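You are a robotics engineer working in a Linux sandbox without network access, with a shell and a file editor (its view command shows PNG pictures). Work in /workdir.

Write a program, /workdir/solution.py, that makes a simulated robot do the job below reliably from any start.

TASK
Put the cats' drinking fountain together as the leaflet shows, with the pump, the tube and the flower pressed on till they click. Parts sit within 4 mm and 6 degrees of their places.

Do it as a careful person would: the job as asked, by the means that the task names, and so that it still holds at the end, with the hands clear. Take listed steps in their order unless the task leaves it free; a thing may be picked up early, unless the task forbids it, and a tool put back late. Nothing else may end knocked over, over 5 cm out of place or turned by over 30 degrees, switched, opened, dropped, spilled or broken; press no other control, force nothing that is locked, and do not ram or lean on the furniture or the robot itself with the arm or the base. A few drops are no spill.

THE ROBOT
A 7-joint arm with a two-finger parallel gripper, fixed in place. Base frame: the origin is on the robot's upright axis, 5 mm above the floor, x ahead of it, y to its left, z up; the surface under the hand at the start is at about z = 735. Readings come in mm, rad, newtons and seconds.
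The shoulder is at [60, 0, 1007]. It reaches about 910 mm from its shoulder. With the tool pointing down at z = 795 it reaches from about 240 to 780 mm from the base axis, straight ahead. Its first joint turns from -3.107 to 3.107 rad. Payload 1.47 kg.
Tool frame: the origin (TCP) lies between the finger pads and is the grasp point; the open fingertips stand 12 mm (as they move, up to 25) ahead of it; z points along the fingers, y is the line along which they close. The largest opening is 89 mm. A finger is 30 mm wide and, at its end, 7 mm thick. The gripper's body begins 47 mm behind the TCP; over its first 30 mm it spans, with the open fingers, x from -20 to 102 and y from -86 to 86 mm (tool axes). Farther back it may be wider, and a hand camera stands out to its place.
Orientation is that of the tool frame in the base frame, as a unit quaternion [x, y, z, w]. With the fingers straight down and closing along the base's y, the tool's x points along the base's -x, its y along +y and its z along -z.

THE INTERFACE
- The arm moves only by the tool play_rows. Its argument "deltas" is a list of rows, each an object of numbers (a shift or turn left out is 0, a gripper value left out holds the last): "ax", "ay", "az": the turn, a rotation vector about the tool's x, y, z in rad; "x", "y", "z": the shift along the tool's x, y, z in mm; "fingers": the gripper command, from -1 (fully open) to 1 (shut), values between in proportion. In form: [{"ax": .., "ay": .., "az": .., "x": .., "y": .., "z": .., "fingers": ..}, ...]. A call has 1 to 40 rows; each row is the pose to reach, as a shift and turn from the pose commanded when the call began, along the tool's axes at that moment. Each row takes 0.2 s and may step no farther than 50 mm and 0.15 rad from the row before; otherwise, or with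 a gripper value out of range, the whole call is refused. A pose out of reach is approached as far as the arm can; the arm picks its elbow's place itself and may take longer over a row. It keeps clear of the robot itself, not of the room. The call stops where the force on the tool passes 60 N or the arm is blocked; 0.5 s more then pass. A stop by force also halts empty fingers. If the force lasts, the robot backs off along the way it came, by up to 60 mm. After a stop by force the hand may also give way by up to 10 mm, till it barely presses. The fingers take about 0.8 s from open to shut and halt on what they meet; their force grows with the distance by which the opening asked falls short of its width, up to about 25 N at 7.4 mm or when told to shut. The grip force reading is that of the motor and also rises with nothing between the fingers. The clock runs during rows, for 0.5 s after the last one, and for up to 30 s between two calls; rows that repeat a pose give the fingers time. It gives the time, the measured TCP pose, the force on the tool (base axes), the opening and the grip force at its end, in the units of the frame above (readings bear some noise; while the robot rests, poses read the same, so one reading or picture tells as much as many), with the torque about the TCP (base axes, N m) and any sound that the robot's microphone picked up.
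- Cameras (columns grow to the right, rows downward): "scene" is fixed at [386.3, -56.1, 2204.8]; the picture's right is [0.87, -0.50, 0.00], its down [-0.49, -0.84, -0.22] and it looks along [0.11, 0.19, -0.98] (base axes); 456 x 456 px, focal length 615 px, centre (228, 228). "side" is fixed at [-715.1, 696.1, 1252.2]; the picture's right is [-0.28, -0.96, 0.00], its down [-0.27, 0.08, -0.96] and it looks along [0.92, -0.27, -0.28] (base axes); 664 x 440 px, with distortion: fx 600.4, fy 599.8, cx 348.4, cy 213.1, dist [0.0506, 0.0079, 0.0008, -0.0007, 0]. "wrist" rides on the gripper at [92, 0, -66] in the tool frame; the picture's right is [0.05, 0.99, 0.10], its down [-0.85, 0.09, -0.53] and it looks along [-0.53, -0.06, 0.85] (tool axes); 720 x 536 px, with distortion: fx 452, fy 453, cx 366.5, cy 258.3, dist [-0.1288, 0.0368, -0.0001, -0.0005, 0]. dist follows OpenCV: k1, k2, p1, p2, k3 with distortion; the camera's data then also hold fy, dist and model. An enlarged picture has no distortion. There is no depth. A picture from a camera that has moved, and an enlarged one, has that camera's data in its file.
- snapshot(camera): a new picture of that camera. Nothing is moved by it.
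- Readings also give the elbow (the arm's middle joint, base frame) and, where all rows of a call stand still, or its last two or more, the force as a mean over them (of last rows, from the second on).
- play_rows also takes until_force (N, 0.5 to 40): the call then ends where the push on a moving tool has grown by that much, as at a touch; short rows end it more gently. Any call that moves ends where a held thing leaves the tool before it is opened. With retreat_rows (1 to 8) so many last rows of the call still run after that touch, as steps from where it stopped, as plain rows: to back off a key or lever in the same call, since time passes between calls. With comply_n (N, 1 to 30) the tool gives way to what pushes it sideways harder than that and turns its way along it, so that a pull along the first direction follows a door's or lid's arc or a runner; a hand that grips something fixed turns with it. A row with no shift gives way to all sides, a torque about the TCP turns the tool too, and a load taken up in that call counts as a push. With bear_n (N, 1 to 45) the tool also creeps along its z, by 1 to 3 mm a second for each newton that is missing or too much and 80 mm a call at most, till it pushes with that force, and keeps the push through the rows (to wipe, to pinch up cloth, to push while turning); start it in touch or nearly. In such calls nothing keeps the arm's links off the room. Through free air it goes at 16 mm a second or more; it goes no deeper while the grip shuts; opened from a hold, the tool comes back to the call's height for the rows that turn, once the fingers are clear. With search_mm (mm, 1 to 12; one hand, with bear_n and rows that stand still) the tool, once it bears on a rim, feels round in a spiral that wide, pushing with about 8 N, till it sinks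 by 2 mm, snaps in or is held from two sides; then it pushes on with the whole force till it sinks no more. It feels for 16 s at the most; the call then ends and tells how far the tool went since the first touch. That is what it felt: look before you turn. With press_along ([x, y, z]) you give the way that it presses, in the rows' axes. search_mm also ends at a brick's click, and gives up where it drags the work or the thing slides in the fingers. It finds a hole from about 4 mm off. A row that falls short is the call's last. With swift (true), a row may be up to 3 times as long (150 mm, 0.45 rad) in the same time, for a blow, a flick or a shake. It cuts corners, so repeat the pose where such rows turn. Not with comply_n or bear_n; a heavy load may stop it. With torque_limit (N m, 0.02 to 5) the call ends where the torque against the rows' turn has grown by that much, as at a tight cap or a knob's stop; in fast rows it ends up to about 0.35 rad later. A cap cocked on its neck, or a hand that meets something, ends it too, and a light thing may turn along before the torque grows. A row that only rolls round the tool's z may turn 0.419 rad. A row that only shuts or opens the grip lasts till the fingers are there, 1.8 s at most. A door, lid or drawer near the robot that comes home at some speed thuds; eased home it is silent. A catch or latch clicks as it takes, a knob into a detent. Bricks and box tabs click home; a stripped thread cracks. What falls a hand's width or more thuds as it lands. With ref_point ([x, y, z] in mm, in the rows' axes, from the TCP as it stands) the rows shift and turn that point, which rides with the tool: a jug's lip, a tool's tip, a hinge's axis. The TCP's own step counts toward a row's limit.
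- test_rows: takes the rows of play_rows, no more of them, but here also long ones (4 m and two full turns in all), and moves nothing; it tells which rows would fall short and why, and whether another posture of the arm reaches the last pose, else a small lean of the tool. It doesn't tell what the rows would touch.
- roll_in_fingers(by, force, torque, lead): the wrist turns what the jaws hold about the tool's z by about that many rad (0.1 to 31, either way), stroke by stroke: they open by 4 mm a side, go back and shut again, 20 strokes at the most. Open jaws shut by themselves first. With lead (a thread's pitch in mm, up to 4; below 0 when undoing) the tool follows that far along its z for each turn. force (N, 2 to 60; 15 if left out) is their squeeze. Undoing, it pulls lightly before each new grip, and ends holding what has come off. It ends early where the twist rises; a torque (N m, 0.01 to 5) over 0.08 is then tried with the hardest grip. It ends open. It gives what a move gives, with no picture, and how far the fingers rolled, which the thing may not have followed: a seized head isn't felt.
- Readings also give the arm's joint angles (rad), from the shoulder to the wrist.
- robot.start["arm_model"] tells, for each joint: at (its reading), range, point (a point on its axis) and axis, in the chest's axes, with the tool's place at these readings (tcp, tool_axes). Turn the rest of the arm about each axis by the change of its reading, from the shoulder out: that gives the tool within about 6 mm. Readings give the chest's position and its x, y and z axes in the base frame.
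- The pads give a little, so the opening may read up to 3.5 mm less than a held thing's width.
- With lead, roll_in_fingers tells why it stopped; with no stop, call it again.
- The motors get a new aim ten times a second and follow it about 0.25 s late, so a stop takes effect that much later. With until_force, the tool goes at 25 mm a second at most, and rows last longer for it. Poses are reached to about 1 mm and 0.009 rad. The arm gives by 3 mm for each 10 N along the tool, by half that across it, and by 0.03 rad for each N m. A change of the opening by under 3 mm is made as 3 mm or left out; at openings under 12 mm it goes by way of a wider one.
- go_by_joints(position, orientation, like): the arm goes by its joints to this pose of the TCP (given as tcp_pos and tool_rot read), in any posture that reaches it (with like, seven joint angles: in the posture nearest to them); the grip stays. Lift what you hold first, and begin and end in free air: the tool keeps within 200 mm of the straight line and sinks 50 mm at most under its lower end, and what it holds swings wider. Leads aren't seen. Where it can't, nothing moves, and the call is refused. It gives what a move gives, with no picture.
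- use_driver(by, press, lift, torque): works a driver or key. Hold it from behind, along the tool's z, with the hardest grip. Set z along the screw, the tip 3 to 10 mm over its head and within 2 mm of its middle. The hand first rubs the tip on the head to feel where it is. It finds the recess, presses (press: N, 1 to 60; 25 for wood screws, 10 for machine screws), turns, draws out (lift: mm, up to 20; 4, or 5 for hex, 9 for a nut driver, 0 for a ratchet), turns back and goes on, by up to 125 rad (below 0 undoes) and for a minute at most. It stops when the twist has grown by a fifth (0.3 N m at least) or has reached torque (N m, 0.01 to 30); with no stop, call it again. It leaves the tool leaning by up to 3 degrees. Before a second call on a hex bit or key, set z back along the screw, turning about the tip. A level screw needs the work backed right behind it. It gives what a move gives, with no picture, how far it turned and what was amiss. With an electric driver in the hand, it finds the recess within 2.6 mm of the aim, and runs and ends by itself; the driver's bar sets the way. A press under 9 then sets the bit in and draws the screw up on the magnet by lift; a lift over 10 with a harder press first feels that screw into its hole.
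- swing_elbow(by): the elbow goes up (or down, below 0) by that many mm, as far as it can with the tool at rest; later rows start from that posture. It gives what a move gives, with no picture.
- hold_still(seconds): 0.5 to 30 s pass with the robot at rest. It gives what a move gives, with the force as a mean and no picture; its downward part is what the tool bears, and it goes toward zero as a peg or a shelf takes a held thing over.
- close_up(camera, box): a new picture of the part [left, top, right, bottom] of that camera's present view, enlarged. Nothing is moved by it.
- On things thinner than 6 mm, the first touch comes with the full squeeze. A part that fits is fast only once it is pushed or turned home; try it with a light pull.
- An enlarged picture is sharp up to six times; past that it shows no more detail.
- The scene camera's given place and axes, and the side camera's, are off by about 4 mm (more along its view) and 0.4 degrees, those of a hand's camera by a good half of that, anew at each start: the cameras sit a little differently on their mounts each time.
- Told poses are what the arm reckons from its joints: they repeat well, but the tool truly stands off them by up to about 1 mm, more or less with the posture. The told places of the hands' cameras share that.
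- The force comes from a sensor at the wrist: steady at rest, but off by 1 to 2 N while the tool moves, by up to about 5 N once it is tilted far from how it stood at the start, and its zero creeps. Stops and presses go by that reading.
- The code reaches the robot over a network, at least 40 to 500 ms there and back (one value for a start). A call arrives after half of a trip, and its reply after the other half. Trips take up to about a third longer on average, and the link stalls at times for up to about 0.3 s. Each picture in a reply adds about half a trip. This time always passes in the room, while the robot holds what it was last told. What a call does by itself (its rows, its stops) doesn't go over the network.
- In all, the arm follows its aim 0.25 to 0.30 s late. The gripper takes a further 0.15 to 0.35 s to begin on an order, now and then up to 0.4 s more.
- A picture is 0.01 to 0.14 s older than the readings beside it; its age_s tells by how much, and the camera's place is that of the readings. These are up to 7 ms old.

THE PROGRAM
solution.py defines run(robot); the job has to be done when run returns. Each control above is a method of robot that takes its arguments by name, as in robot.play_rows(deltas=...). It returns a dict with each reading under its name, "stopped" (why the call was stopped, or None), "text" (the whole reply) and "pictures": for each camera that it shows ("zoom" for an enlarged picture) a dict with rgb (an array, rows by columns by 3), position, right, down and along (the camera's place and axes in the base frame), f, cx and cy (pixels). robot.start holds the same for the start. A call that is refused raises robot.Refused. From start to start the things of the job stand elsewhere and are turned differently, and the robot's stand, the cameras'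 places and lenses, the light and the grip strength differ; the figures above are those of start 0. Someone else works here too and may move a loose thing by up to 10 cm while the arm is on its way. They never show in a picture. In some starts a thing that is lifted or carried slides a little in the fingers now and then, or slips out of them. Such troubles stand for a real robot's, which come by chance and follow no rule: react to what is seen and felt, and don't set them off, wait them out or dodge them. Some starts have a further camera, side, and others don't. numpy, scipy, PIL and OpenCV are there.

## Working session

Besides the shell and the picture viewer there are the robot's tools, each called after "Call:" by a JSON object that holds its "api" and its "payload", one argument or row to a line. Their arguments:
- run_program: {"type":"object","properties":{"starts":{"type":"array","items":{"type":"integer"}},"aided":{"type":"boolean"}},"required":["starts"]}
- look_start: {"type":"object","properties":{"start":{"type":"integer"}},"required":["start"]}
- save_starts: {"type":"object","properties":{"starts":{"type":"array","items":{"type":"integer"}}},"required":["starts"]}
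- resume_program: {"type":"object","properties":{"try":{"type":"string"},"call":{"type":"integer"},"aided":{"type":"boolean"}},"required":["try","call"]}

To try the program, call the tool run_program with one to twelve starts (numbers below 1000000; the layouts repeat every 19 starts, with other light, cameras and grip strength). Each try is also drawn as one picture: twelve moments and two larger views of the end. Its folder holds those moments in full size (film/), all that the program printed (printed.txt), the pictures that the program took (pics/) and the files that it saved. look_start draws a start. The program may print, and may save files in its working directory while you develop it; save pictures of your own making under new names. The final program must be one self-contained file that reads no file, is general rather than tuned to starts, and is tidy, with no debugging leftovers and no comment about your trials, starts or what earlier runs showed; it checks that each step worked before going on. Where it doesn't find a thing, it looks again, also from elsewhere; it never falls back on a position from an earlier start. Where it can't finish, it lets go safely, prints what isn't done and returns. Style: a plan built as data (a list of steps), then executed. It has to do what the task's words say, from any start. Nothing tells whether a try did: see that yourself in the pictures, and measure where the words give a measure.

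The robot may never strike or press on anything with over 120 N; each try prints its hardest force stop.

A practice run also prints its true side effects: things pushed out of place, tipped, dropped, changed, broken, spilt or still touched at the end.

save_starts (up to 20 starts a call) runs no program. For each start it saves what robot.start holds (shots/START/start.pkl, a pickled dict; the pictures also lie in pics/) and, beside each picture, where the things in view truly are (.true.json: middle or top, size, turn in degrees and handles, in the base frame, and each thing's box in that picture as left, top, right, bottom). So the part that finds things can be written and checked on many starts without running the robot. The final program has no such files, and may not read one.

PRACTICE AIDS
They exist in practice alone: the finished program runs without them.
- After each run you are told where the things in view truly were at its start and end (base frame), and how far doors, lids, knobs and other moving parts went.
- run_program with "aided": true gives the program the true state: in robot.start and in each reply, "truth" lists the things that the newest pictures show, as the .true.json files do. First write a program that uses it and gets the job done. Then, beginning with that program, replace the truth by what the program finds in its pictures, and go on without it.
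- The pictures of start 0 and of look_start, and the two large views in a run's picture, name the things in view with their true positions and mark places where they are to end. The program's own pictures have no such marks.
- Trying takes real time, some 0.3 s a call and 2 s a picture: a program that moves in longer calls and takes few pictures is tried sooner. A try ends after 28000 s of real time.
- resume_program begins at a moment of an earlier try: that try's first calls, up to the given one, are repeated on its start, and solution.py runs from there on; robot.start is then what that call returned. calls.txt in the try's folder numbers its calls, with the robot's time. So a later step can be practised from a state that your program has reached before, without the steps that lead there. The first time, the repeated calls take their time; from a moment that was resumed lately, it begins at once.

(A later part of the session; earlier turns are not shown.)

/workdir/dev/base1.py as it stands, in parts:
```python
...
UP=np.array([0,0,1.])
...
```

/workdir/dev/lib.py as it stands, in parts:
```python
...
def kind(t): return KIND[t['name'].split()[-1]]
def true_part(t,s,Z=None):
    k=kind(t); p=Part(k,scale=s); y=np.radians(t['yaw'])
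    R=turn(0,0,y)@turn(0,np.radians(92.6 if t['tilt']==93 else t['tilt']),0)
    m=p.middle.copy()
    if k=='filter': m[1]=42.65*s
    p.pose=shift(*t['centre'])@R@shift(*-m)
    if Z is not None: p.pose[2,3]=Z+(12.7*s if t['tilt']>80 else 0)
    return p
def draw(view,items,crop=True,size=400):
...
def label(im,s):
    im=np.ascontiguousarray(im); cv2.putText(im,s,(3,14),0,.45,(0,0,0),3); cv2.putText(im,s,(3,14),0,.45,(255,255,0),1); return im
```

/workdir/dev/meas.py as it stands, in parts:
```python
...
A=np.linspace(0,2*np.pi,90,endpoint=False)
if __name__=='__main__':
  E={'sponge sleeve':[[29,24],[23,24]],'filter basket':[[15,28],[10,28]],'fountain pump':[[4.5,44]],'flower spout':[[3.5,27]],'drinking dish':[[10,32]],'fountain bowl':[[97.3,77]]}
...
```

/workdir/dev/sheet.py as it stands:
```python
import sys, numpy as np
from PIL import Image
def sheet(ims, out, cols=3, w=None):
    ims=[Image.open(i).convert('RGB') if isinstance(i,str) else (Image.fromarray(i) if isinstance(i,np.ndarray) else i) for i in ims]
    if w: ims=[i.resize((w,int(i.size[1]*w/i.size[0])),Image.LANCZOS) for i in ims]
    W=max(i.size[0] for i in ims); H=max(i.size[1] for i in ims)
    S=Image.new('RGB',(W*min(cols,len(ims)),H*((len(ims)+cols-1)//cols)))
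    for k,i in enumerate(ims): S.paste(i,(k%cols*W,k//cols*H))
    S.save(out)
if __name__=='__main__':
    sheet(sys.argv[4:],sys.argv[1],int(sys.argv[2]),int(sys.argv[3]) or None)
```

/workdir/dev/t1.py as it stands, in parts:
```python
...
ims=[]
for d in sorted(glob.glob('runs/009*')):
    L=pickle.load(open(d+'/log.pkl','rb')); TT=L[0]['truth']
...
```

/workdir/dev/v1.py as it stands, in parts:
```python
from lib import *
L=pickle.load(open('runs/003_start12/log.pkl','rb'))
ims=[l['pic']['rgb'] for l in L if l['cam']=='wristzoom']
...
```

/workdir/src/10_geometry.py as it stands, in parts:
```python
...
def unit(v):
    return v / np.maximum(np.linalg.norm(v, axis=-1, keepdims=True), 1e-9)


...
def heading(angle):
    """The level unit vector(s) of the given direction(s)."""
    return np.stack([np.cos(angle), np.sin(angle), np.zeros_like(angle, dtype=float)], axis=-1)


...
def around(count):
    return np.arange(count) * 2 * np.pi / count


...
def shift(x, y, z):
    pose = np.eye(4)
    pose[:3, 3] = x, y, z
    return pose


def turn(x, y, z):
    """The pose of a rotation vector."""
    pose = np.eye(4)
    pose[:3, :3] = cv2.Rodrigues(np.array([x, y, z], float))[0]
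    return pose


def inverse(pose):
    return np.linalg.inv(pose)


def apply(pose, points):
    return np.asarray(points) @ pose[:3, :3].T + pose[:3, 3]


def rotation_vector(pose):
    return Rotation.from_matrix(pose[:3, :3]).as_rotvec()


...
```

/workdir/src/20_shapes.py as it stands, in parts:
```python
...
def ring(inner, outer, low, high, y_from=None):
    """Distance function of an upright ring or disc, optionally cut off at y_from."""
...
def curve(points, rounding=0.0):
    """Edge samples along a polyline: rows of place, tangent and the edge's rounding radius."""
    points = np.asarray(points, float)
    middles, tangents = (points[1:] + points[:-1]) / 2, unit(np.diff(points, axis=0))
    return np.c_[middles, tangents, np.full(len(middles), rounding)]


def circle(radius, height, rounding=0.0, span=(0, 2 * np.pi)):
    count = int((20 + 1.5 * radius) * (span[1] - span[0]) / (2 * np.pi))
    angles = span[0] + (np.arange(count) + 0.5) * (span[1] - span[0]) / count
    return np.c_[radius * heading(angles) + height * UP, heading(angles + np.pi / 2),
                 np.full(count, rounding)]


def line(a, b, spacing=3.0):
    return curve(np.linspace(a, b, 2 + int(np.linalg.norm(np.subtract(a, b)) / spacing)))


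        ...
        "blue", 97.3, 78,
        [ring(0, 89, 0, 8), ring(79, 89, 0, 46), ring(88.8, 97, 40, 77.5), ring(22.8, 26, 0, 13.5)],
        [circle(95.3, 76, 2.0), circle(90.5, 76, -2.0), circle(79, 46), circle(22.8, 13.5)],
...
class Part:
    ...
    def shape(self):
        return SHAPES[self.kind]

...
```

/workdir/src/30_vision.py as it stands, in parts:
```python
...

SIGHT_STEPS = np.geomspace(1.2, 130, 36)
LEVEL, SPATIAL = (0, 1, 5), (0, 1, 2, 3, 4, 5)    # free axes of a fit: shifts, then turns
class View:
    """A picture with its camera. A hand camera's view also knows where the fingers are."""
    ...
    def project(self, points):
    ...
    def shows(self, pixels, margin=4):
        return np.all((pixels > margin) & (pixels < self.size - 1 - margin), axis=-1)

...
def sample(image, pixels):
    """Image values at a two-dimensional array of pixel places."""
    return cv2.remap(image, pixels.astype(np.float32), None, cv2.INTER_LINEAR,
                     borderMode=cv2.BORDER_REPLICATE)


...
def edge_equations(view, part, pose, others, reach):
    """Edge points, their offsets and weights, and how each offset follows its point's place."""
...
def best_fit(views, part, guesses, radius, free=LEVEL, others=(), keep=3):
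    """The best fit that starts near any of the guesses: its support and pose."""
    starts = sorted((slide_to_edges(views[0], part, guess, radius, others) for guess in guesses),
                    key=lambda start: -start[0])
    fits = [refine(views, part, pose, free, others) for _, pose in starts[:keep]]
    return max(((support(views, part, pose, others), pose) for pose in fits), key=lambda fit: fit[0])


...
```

View /workdir/pics/a.png

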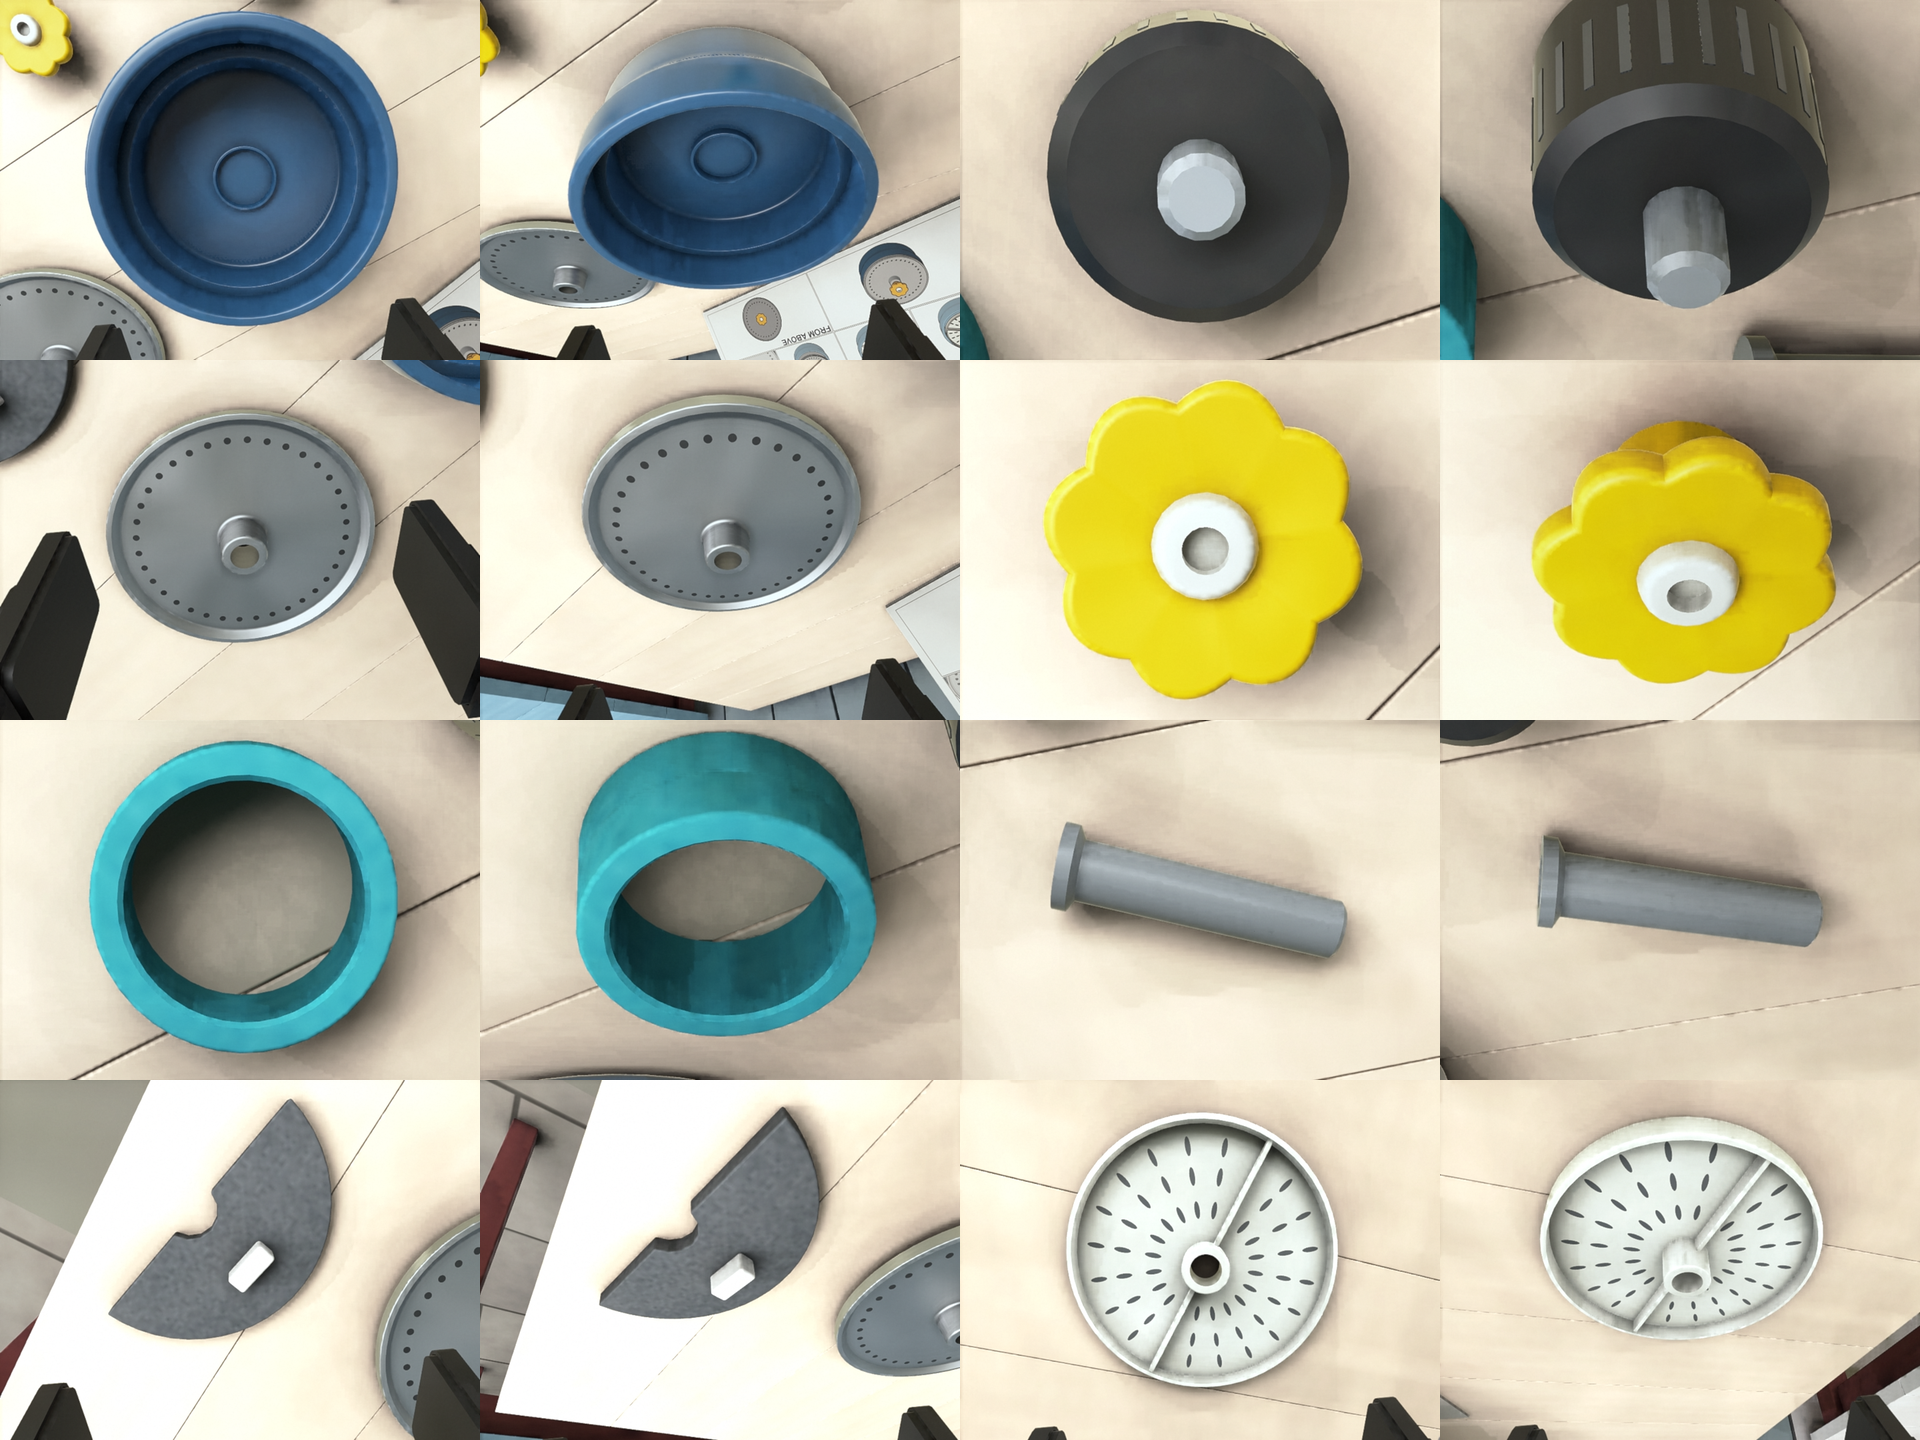

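```bash
cd /workdir && cat > dev/ba.py <<'E'
from lib import *
import copy
def petals2(c,r,h,rnd):
    a=np.linspace(0,2*np.pi,129); b=(a+np.pi/8)%(np.pi/4)-np.pi/8
    rad=c*np.cos(b)+np.sqrt(r*r-(c*np.sin(b))**2)
    return curve(rad[:,None]*heading(a)+h*UP,rnd)
def circ(r,h,rnd=0,r0=None,span=(0,2*np.pi)):
    e=circle(r0,0,0,span); e[:,:2]*=r/r0; e[:,2]=h; e[:,6]=rnd; return e
def ln(a,b,n): return curve(np.linspace(a,b,n))
def moon(o,n,c,h):
    return np.vstack([circ(o,h,0,82,(.05,np.pi-.05)),circ(n,h,0,16,(.3,np.pi-.3))]+[ln((k*19,c,h),(k*80,c,h),22) for k in (-1,1)])
def tab(y,a,b,h): return np.vstack([ln((-10,y+k*b,h),(10,y+k*b,h),9) for k in (-1,1)]+[ln((k*a,y-3.5,h),(k*a,y+3.5,h),4) for k in (-1,1)])
C=lambda r,h,rnd=0:(lambda p:circ(p[0],p[1],rnd,r),[r,h])
M={'bowl':[C(95.3,76,2),C(91.5,76,-2),C(79,46),C(22.8,13.5),C(26,9)],
 'pump':[C(22,27),C(19,30),C(6,42.5),C(6,30),C(22,1)],
 'sponge':[C(28.8,23.4),C(22.8,23),C(28.8,.6),C(22.8,1)],
 'tube':[C(12.5,0),C(12.5,5),C(8.5,84.5)],
 'basket':[C(87,15),C(84,15),C(9.7,27.5),C(15,27.5),(lambda p:np.vstack([ln((k*20,y*p[0],p[1]),(k*80,y*p[0],p[1]),20) for k in (-1,1) for y in (-1,1)]),[1.5,14])],
 'filter':[(lambda p:moon(*p),[82.7,16.6,2.6,11]),(lambda p:moon(*p),[82.7,16.6,2.6,0]),(lambda p:tab(*p),[46.3,13,6,25.6]),(lambda p:tab(*p),[46.3,13,6,11])],
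 'dish':[C(97,14),C(94,14.5),C(9.7,31.5),C(15.5,31),C(89,6),C(97,2)],
 'flower':[(lambda p:petals2(*p,1.0),[16,9,23]),(lambda p:petals2(*p,1.0),[16,9,18]),C(4,27),C(8.5,25.8),C(9,23),C(14,0)]}
P={k:[np.array(p,float) for f,p in v] for k,v in M.items()}
def edges(k,PP=None): return [f(p) for (f,_),p in zip(M[k],PP or P[k])]
def load():
    D=[]
    for d in sorted(glob.glob('runs/009*')):
        L=pickle.load(open(d+'/log.pkl','rb')); TT=L[0]['truth']
        tb=[t for t in TT if kind(t)=='bowl'][0]; s=tb['size'][0]/194.6
        Z=np.mean([t['centre'][2]-t['size'][2]/2 for t in TT if t['tilt']==0 and kind(t)!='leaflet'])
        O=[]
        for l in L:
            if l['tag']=='bowl' or 'thing' in l:
                T=np.eye(4); T[:3,:3]=l['R']; T[:3,3]=l['p']; v=View(l['pic'],np.eye(4),T,l['w']); v.rgb=v.rgb.astype(np.uint8)
                O.append([v,true_part(l.get('thing',tb),s,Z),np.zeros(3)])
        D.append(dict(name=d,O=O,c=np.zeros(7),s=s))
    return D
def setcam(d):
    for v,p,o in d['O']:
        v.pose=shift(*o)@v.told@shift(*d['c'][:3])@turn(*d['c'][3:6]); p.scale=d['s']*(1+d['c'][6])
def solve(D,kinds,reach,shape=True):
    idx={};n=0
    for k in M:
        for j,p in enumerate(P[k]): idx[k,j]=np.arange(n,n+len(p)); n+=len(p)
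    ns=n; pri=[np.full(n,(2. if shape else 1e-3))]; cur=[np.zeros(n)]
    for d in D:
        d['i']=np.arange(n,n+7); n+=7; pri.append([2.5]*3+[.004]*3+[.001]); cur.append(d['c']); d['io']=[]
        for o in d['O']: d['io'].append(np.arange(n,n+3)); n+=3; pri.append([.4]*3); cur.append(o[2])
    pri=np.concatenate(pri); A=np.diag(1/pri**2); b=-np.concatenate(cur)/pri**2
    stat={}
    for k in kinds:
        E=edges(k); SHAPES[k].edges=E; EE=np.vstack(E); own=np.concatenate([np.full(len(e),j) for j,e in enumerate(E)])
        dE=[];ii=[]
        for j,p in enumerate(P[k]):
            for m in range(len(p)):
                PP=copy.deepcopy(P[k]); PP[j][m]+=.01; dE.append((np.vstack(edges(k,PP))-EE)[:,:3]/.01); ii.append(idx[k,j][m])
        dE=np.array(dE)
        for d in D:
            for (v,p,o),io in zip(d['O'],d['io']):
                if p.kind!=k: continue
                pts,off,w,sl=edge_equations(v,p,p.pose,(),reach)
                if not len(pts): continue
                loc=apply(inverse(p.pose),pts)/p.scale
                eye=apply(inverse(p.pose),v.eye)/p.scale; Q=EE[:,:3]+EE[:,6:]*unit(np.cross(EE[:,3:6],unit(eye-EE[:,:3])))
                dd=np.linalg.norm(loc[:,None]-Q,axis=2); near=dd.argmin(1); ok=dd.min(1)<1e-3
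                Js=(np.einsum('mnk,jk->nmj',dE[:,near],p.pose[:3,:3])*sl[:,None]).sum(2)*ok[:,None]*p.scale
                ax=v.pose[:3,:3]
                J=np.c_[Js,-sl@ax,-np.cross(pts-v.eye,sl)@ax,(sl*(pts-p.pose[:3,3]-(k in('tube','filter'))*(p.pose[:3,:3]@p.middle)*[1,1,0])).sum(1),-sl]; I=np.r_[ii,d['i'],io]
                A[np.ix_(I,I)]+=.2*J.T*w@J; b[I]+=.2*J.T@(w*off)
                for j in range(len(E)):
                    m=ok&(own[near]==j); stat.setdefault((k,j),[]).append(np.c_[off[m],w[m]])
    x=np.linalg.solve(A,b)
    for (k,j),i in idx.items(): P[k][j]+=x[i]
    for d in D:
        d['c']=d['c']+x[d['i']]
        for o,io in zip(d['O'],d['io']): o[2]=o[2]+x[io]
        setcam(d)
    return {k:np.vstack(v) for k,v in stat.items()}
if __name__=='__main__':
    D=load()
    for d in D:
        for v,p,o in d['O']:
            if p.kind=='flower':
                SHAPES['flower'].edges=edges('flower')
                q,pose=best_fit([v],p,[p.pose@turn(0,0,a) for a in np.arange(4)*np.pi/16],8); print(round(np.degrees(rotation_vector(inverse(p.pose)@pose)[2])),end=' '); p.pose[:3,:3]=pose[:3,:3]
    for r in (14,10,7,5,3): solve(D,['sponge','pump','filter','bowl'],r,False)
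    for r in (4,3,3,2.5,2.5,2.5,2,2): st=solve(D,list(M),r)
    print()
    for (k,j),s in st.items(): print(k,M[k][j][1],'->',P[k][j],'n',len(s)//24,'w %.2f'%s[:,1].mean(),'in %.2f'%np.mean((abs(s[:,0])<.8)&(s[:,1]>.15)))
    for d in D: print(d['name'],d['c']*[1,1,1,1e3,1e3,1e3,1e3],np.std([o[2] for o in d['O']],0))
    pickle.dump([(d['c'],[o[2] for o in d['O']]) for d in D],open('dev/ba.pkl','wb'))
    # evidence maps
    ims=[]
    for k,rs,hs in (('bowl',(70,102),(0,84)),('bowl',(15,32),(0,22)),('dish',(80,102),(-2,20)),('dish',(5,20),(5,35)),('basket',(76,92),(-2,20)),('basket',(5,20),(0,32))):
        st=max(rs[1]-rs[0],hs[1]-hs[0])/110
        R,H=np.meshgrid(np.arange(*rs,st),np.arange(*hs,st)[::-1]); acc=np.zeros(R.size); a=around(40)
        for d in D:
            for v,p,o in d['O']:
                if p.kind!=k: continue
                pts=(R.reshape(-1,1,1)*heading(a)+H.reshape(-1,1,1)*UP)*p.scale+p.pose[:3,3]
                px=v.project(pts); t=unit(v.project(pts+.1*heading(a+np.pi/2))-px); nn=t[...,::-1]*[1,-1]
                g=np.sqrt(((sample(v.tones,px+nn*.5)-sample(v.tones,px-nn*.5))**2).mean(2))
                acc+=(np.sqrt(g)*v.shows(px)).mean(1)
        acc=acc.reshape(R.shape); im=cv2.applyColorMap(np.uint8(255*(acc-acc.min())/np.ptp(acc)),cv2.COLORMAP_TURBO)[...,::-1]
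        im=np.ascontiguousarray(cv2.resize(im,None,fx=4,fy=4,interpolation=cv2.INTER_CUBIC))
        for r in range(0,105,5): u=int((r-rs[0])/st*4+2); cv2.line(im,(u,0),(u,999),(255,255,255)); cv2.putText(im,str(r),(u+2,430),0,.35,(255,255,255))
        for h in range(0,90,5): u=int((H.max()-h)/st*4+2); cv2.line(im,(0,u),(999,u),(255,255,255)); cv2.putText(im,str(h),(2,u-2),0,.35,(255,255,255))
        ims.append(label(im,k))
    H=max(i.shape[0] for i in ims)
    cv2.imwrite('pics/a.png',np.hstack([np.pad(i,((0,H-i.shape[0]),(0,6),(0,0))) for i in ims])[...,::-1])
E
time python3 dev/ba.py; python3 - <<'E'
import pickle
L=pickle.load(open('/workdir/runs/009_start19/log.pkl','rb'))
for t in L[0]['truth']: print({k:t[k] for k in ('name','centre','size','yaw','tilt','foot_top_z')})
E
```

```text
3 0 4 5 3 0 42 4 42 5 3 43 2 0 3 5 0 5 4 39 0 0 3 2 
bowl [95.3, 76] -> [95.03 76.79] n 288 w 0.89 in 0.95
bowl [91.5, 76] -> [91.73 75.15] n 0 w nan in nan
bowl [79, 46] -> [80.27 48.  ] n 272 w 0.50 in 0.50
bowl [22.8, 13.5] -> [23.72 14.11] n 108 w 0.87 in 0.94
bowl [26, 9] -> [25.47 12.6 ] n 118 w 0.58 in 0.57
pump [22, 27] -> [21.92 27.22] n 53 w 0.94 in 1.00
pump [19, 30] -> [19.4  31.79] n 48 w 0.62 in 0.64
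pump [6, 42.5] -> [ 6.01 42.91] n 29 w 0.91 in 0.98
pump [6, 30] -> [ 5.98 30.69] n 16 w 0.69 in 0.78
pump [22, 1] -> [21.94  1.45] n 23 w 0.72 in 0.78
sponge [28.8, 23.4] -> [28.81 23.69] n 63 w 0.89 in 0.97
sponge [22.8, 23] -> [22.74 23.26] n 54 w 0.90 in 0.96
sponge [28.8, 0.6] -> [28.99  1.19] n 28 w 0.88 in 0.96
sponge [22.8, 1] -> [22.93  1.14] n 28 w 0.88 in 0.95
tube [12.5, 0] -> [12.27 -0.02] n 26 w 0.74 in 0.87
tube [12.5, 5] -> [12.42  4.15] n 21 w 0.68 in 0.74
tube [8.5, 84.5] -> [ 8.98 84.2 ] n 22 w 0.56 in 0.60
basket [87, 15] -> [87.16 15.97] n 144 w 0.92 in 0.99
basket [84, 15] -> [84.02 16.54] n 142 w 0.86 in 0.91
basket [9.7, 27.5] -> [ 9.58 28.83] n 34 w 0.84 in 0.91
basket [15, 27.5] -> [14.76 28.51] n 42 w 0.77 in 0.90
basket [1.5, 14] -> [ 1.48 14.39] n 75 w 0.83 in 0.92
filter [82.7, 16.6, 2.6, 11] -> [82.42 16.45  2.83 10.73] n 93 w 0.80 in 0.86
filter [82.7, 16.6, 2.6, 0] -> [82.65 16.33  2.7   0.78] n 79 w 0.65 in 0.70
filter [46.3, 13, 6, 25.6] -> [47.12 14.01  5.81 25.75] n 44 w 0.80 in 0.88
filter [46.3, 13, 6, 11] -> [47.13 14.13  6.41 13.52] n 24 w 0.81 in 0.89
dish [97, 14] -> [96.94 14.99] n 151 w 0.77 in 0.84
dish [94, 14.5] -> [93.12 15.57] n 150 w 0.88 in 0.96
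dish [9.7, 31.5] -> [ 9.59 33.07] n 34 w 0.80 in 0.86
dish [15.5, 31] -> [15.55 30.28] n 43 w 0.62 in 0.63
dish [89, 6] -> [88.   10.37] n 148 w 0.60 in 0.57
dish [97, 2] -> [97.  2.] n 0 w nan in nan
flower [16, 9, 23] -> [16.73  9.29 24.85] n 128 w 0.56 in 0.55
flower [16, 9, 18] -> [15.87 10.14 24.5 ] n 128 w 0.58 in 0.58
flower [4, 27] -> [ 3.72 29.39] n 26 w 0.90 in 1.00
flower [8.5, 25.8] -> [ 9.15 26.24] n 32 w 0.76 in 0.82
flower [9, 23] -> [ 9.14 26.24] n 33 w 0.76 in 0.83
flower [14, 0] -> [14.  0.] n 0 w nan in nan
runs/009_start19 [-0.27 -1.77 -0.07  0.76  2.53 -0.79 -0.  ] [0.24 0.27 0.11]
runs/009_start20 [-2.23 -1.24 -0.73  1.7  -0.77 -4.74 -0.05] [0.28 0.25 0.14]
runs/009_start21 [-1.07  0.03 -0.89  1.41 -1.43 -1.18 -0.06] [0.3  0.26 0.09]
runs/009_start22 [-0.15  0.86 -1.88  2.26 -0.69  2.61  0.11] [0.27 0.23 0.13]
runs/009_start23 [-0.94  0.57 -1.56  2.4  -4.25  4.33  0.13] [0.26 0.22 0.17]
runs/009_start24 [-0.49  0.33  0.49 -0.49 -2.42 -3.07  0.01] [0.3  0.33 0.1 ]
runs/009_start25 [ 0.76  3.8  -1.88 -2.98 -0.68  4.5   0.13] [0.47 0.38 0.21]
runs/009_start26 [-2.49 -1.59  2.3  -0.71 -2.09 -4.33  0.06] [0.34 0.54 0.32]
runs/009_start27 [ 0.02 -0.1   1.01 -1.36  1.19 -4.61  0.07] [0.37 0.31 0.13]
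runs/009_start28 [ 0.87  0.51  2.53 -1.65  0.58  0.22  0.19] [0.25 0.28 0.09]
runs/009_start34 [-0.22 -1.27 -4.2  -1.09 -3.05  3.48 -0.29] [0.41 0.35 0.15]
runs/009_start35 [ 0.7   0.42 -3.44 -1.17 -0.52  4.38 -0.12] [0.32 0.3  0.13]
{'name': 'fountain bowl', 'centre': [624.0, 315.0, 774.0], 'size': [196.0, 196.0, 79.0], 'yaw': -70.0, 'tilt': 0, 'foot_top_z': [735.0, 813.0]}
{'name': 'sponge sleeve', 'centre': [376.0, 278.0, 747.0], 'size': [58.0, 58.0, 24.0], 'yaw': -102.0, 'tilt': 0, 'foot_top_z': [735.0, 759.0]}
{'name': 'filter basket', 'centre': [859.0, 157.0, 749.0], 'size': [176.0, 176.0, 28.0], 'yaw': 51.0, 'tilt': 0, 'foot_top_z': [735.0, 763.0]}
{'name': 'charcoal filter', 'centre': [278.0, 358.0, 748.0], 'size': [166.0, 81.0, 26.0], 'yaw': 140.0, 'tilt': 0, 'foot_top_z': [735.0, 761.0]}
{'name': 'charcoal filter', 'centre': [715.0, 26.0, 748.0], 'size': [166.0, 81.0, 26.0], 'yaw': 122.0, 'tilt': 0, 'foot_top_z': [735.0, 761.0]}
{'name': 'drinking dish', 'centre': [333.0, 564.0, 751.0], 'size': [196.0, 196.0, 32.0], 'yaw': 24.0, 'tilt': 0, 'foot_top_z': [735.0, 767.0]}
{'name': 'fountain pump', 'centre': [503.0, 499.0, 757.0], 'size': [44.0, 44.0, 44.0], 'yaw': -42.0, 'tilt': 0, 'foot_top_z': [735.0, 779.0]}
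{'name': 'riser tube', 'centre': [554.0, 92.0, 746.0], 'size': [25.0, 25.0, 86.0], 'yaw': -113.0, 'tilt': 93, 'foot_top_z': [731.0, 760.0]}
{'name': 'flower spout', 'centre': [392.0, 422.0, 748.0], 'size': [52.0, 52.0, 27.0], 'yaw': 73.0, 'tilt': 0, 'foot_top_z': [735.0, 762.0]}/workdir/dev/ba.py:88: RuntimeWarning: Mean of empty slice.
  for (k,j),s in st.items(): print(k,M[k][j][1],'->',P[k][j],'n',len(s)//24,'w %.2f'%s[:,1].mean(),'in %.2f'%np.mean((abs(s[:,0])<.8)&(s[:,1]>.15)))
numpy/_core/_methods.py:144: RuntimeWarning: invalid value encountered in scalar divide
  ret = ret.dtype.type(ret / rcount)
numpy/_core/fromnumeric.py:3860: RuntimeWarning: Mean of empty slice.
  return _methods._mean(a, axis=axis, dtype=dtype,

real	0m36.260s
user	0m34.648s
sys	0m2.003s
```

View /workdir/pics/a.png

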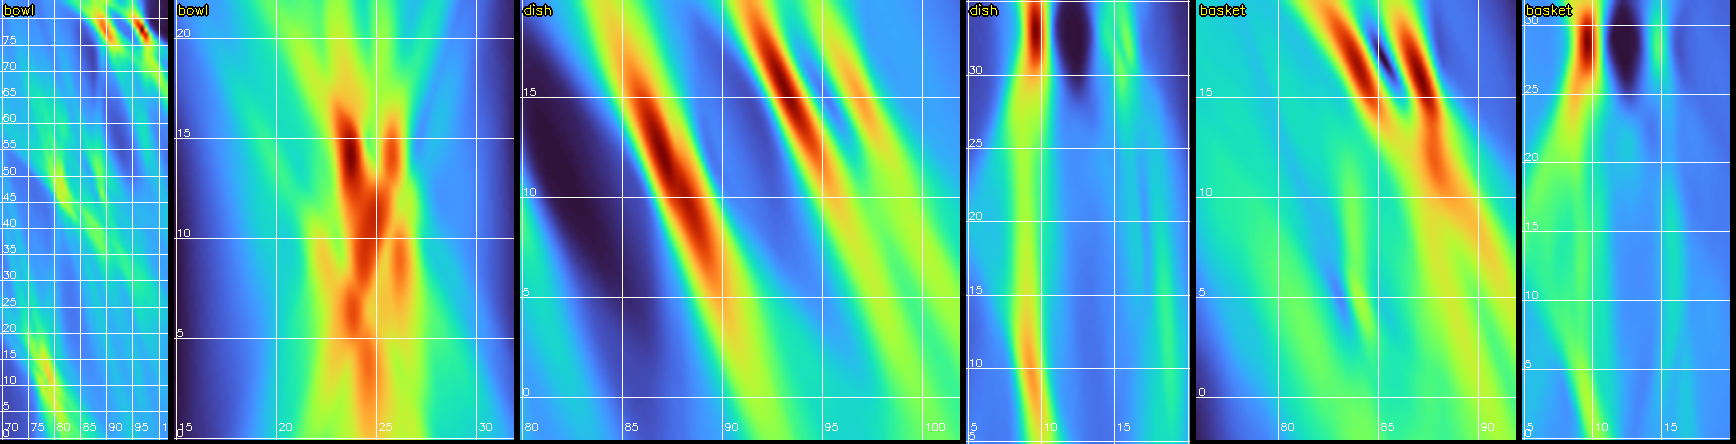

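```bash
cd /workdir && python3 - <<'E'
import re
s=open('src/20_shapes.py').read()
s=s.replace("ring(88.8, 97, 40, 77.5)","ring(89.5, 97, 40, 77.5)")
open('src/20_shapes.py','w').write(s)
s=open('src/30_vision.py').read()
s=s.replace("np.geomspace(1.2, 130, 36)","np.geomspace(2, 130, 32)").replace("> -0.25","> -0.5")
open('src/30_vision.py','w').write(s)
s=open('dev/ba.py').read()
s=s.replace("[C(95.3,76,2),C(91.5,76,-2),C(79,46),C(22.8,13.5),C(26,9)]","[C(95.1,76.5,2),C(91,77,-1),C(23.7,14),C(25.7,14)]")
s=s.replace("C(94,14.5),C(9.7,31.5),C(15.5,31),C(89,6),C(97,2)","C(93.1,15.5),C(9.6,32.5),C(15.3,32),C(86.7,12.5)")
s=s.replace("(lambda p:petals2(*p,1.0),[16,9,23]),(lambda p:petals2(*p,1.0),[16,9,18]),C(4,27),C(8.5,25.8),C(9,23),C(14,0)","(lambda p:petals2(*p,0),[16,10,24]),C(3.8,29),C(9.1,26.2)")
s=s.replace("for a in np.arange(4)*np.pi/16","for a in [0]").replace("; p.pose[:3,:3]=pose[:3,:3]","")
s=s[:s.index("    # evidence maps")]+'''    ims=[]
    for d in D[:2]:
        ims+=[draw(v,[(p,p.pose,())],size=330) for v,p,o in d['O'] if p.kind in('flower','tube','filter')][:6]
    sheet(ims,'pics/a.png',6)
'''
open('dev/ba.py','w').write(s)
E
python3 dev/ba.py 2>&1 | grep -v "^runs\|^sponge\|^pump"
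```

```text
0 0 1 -1 0 0 0 0 0 0 0 -1 0 0 0 0 0 0 0 0 0 -1 0 0 
bowl [95.1, 76.5] -> [94.84 76.68] n 289 w 0.87 in 0.95
bowl [91, 77] -> [90.76 77.88] n 289 w 0.67 in 0.70
bowl [23.7, 14] -> [23.67 14.16] n 110 w 0.88 in 0.95
bowl [25.7, 14] -> [25.06 11.46] n 116 w 0.58 in 0.54
tube [12.5, 0] -> [12.24  0.05] n 28 w 0.73 in 0.85
tube [12.5, 5] -> [12.38  4.22] n 23 w 0.68 in 0.74
tube [8.5, 84.5] -> [ 8.95 84.16] n 23 w 0.54 in 0.57
basket [87, 15] -> [87.1  15.59] n 144 w 0.75 in 0.81
basket [84, 15] -> [83.9  16.38] n 142 w 0.85 in 0.91
basket [9.7, 27.5] -> [ 9.56 28.67] n 34 w 0.84 in 0.91
basket [15, 27.5] -> [14.74 28.34] n 42 w 0.78 in 0.90
basket [1.5, 14] -> [ 1.49 14.24] n 75 w 0.81 in 0.88
filter [82.7, 16.6, 2.6, 11] -> [82.36 16.54  2.97 10.54] n 253 w 0.81 in 0.88
filter [82.7, 16.6, 2.6, 0] -> [82.6  16.32  2.85  0.95] n 85 w 0.66 in 0.71
filter [46.3, 13, 6, 25.6] -> [47.15 13.98  5.79 25.72] n 44 w 0.80 in 0.89
filter [46.3, 13, 6, 11] -> [47.16 14.14  6.36 13.46] n 25 w 0.80 in 0.88
dish [97, 14] -> [96.78 14.87] n 151 w 0.77 in 0.84
dish [93.1, 15.5] -> [92.98 15.44] n 149 w 0.88 in 0.96
dish [9.6, 32.5] -> [ 9.58 33.01] n 34 w 0.80 in 0.87
dish [15.3, 32] -> [15.58 32.76] n 42 w 0.58 in 0.58
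dish [86.7, 12.5] -> [87.03 11.81] n 145 w 0.71 in 0.79
flower [16, 10, 24] -> [16.8  10.17 25.11] n 128 w 0.81 in 0.90
flower [3.8, 29] -> [ 3.71 29.27] n 25 w 0.91 in 1.00
flower [9.1, 26.2] -> [ 9.13 26.12] n 33 w 0.78 in 0.84
```

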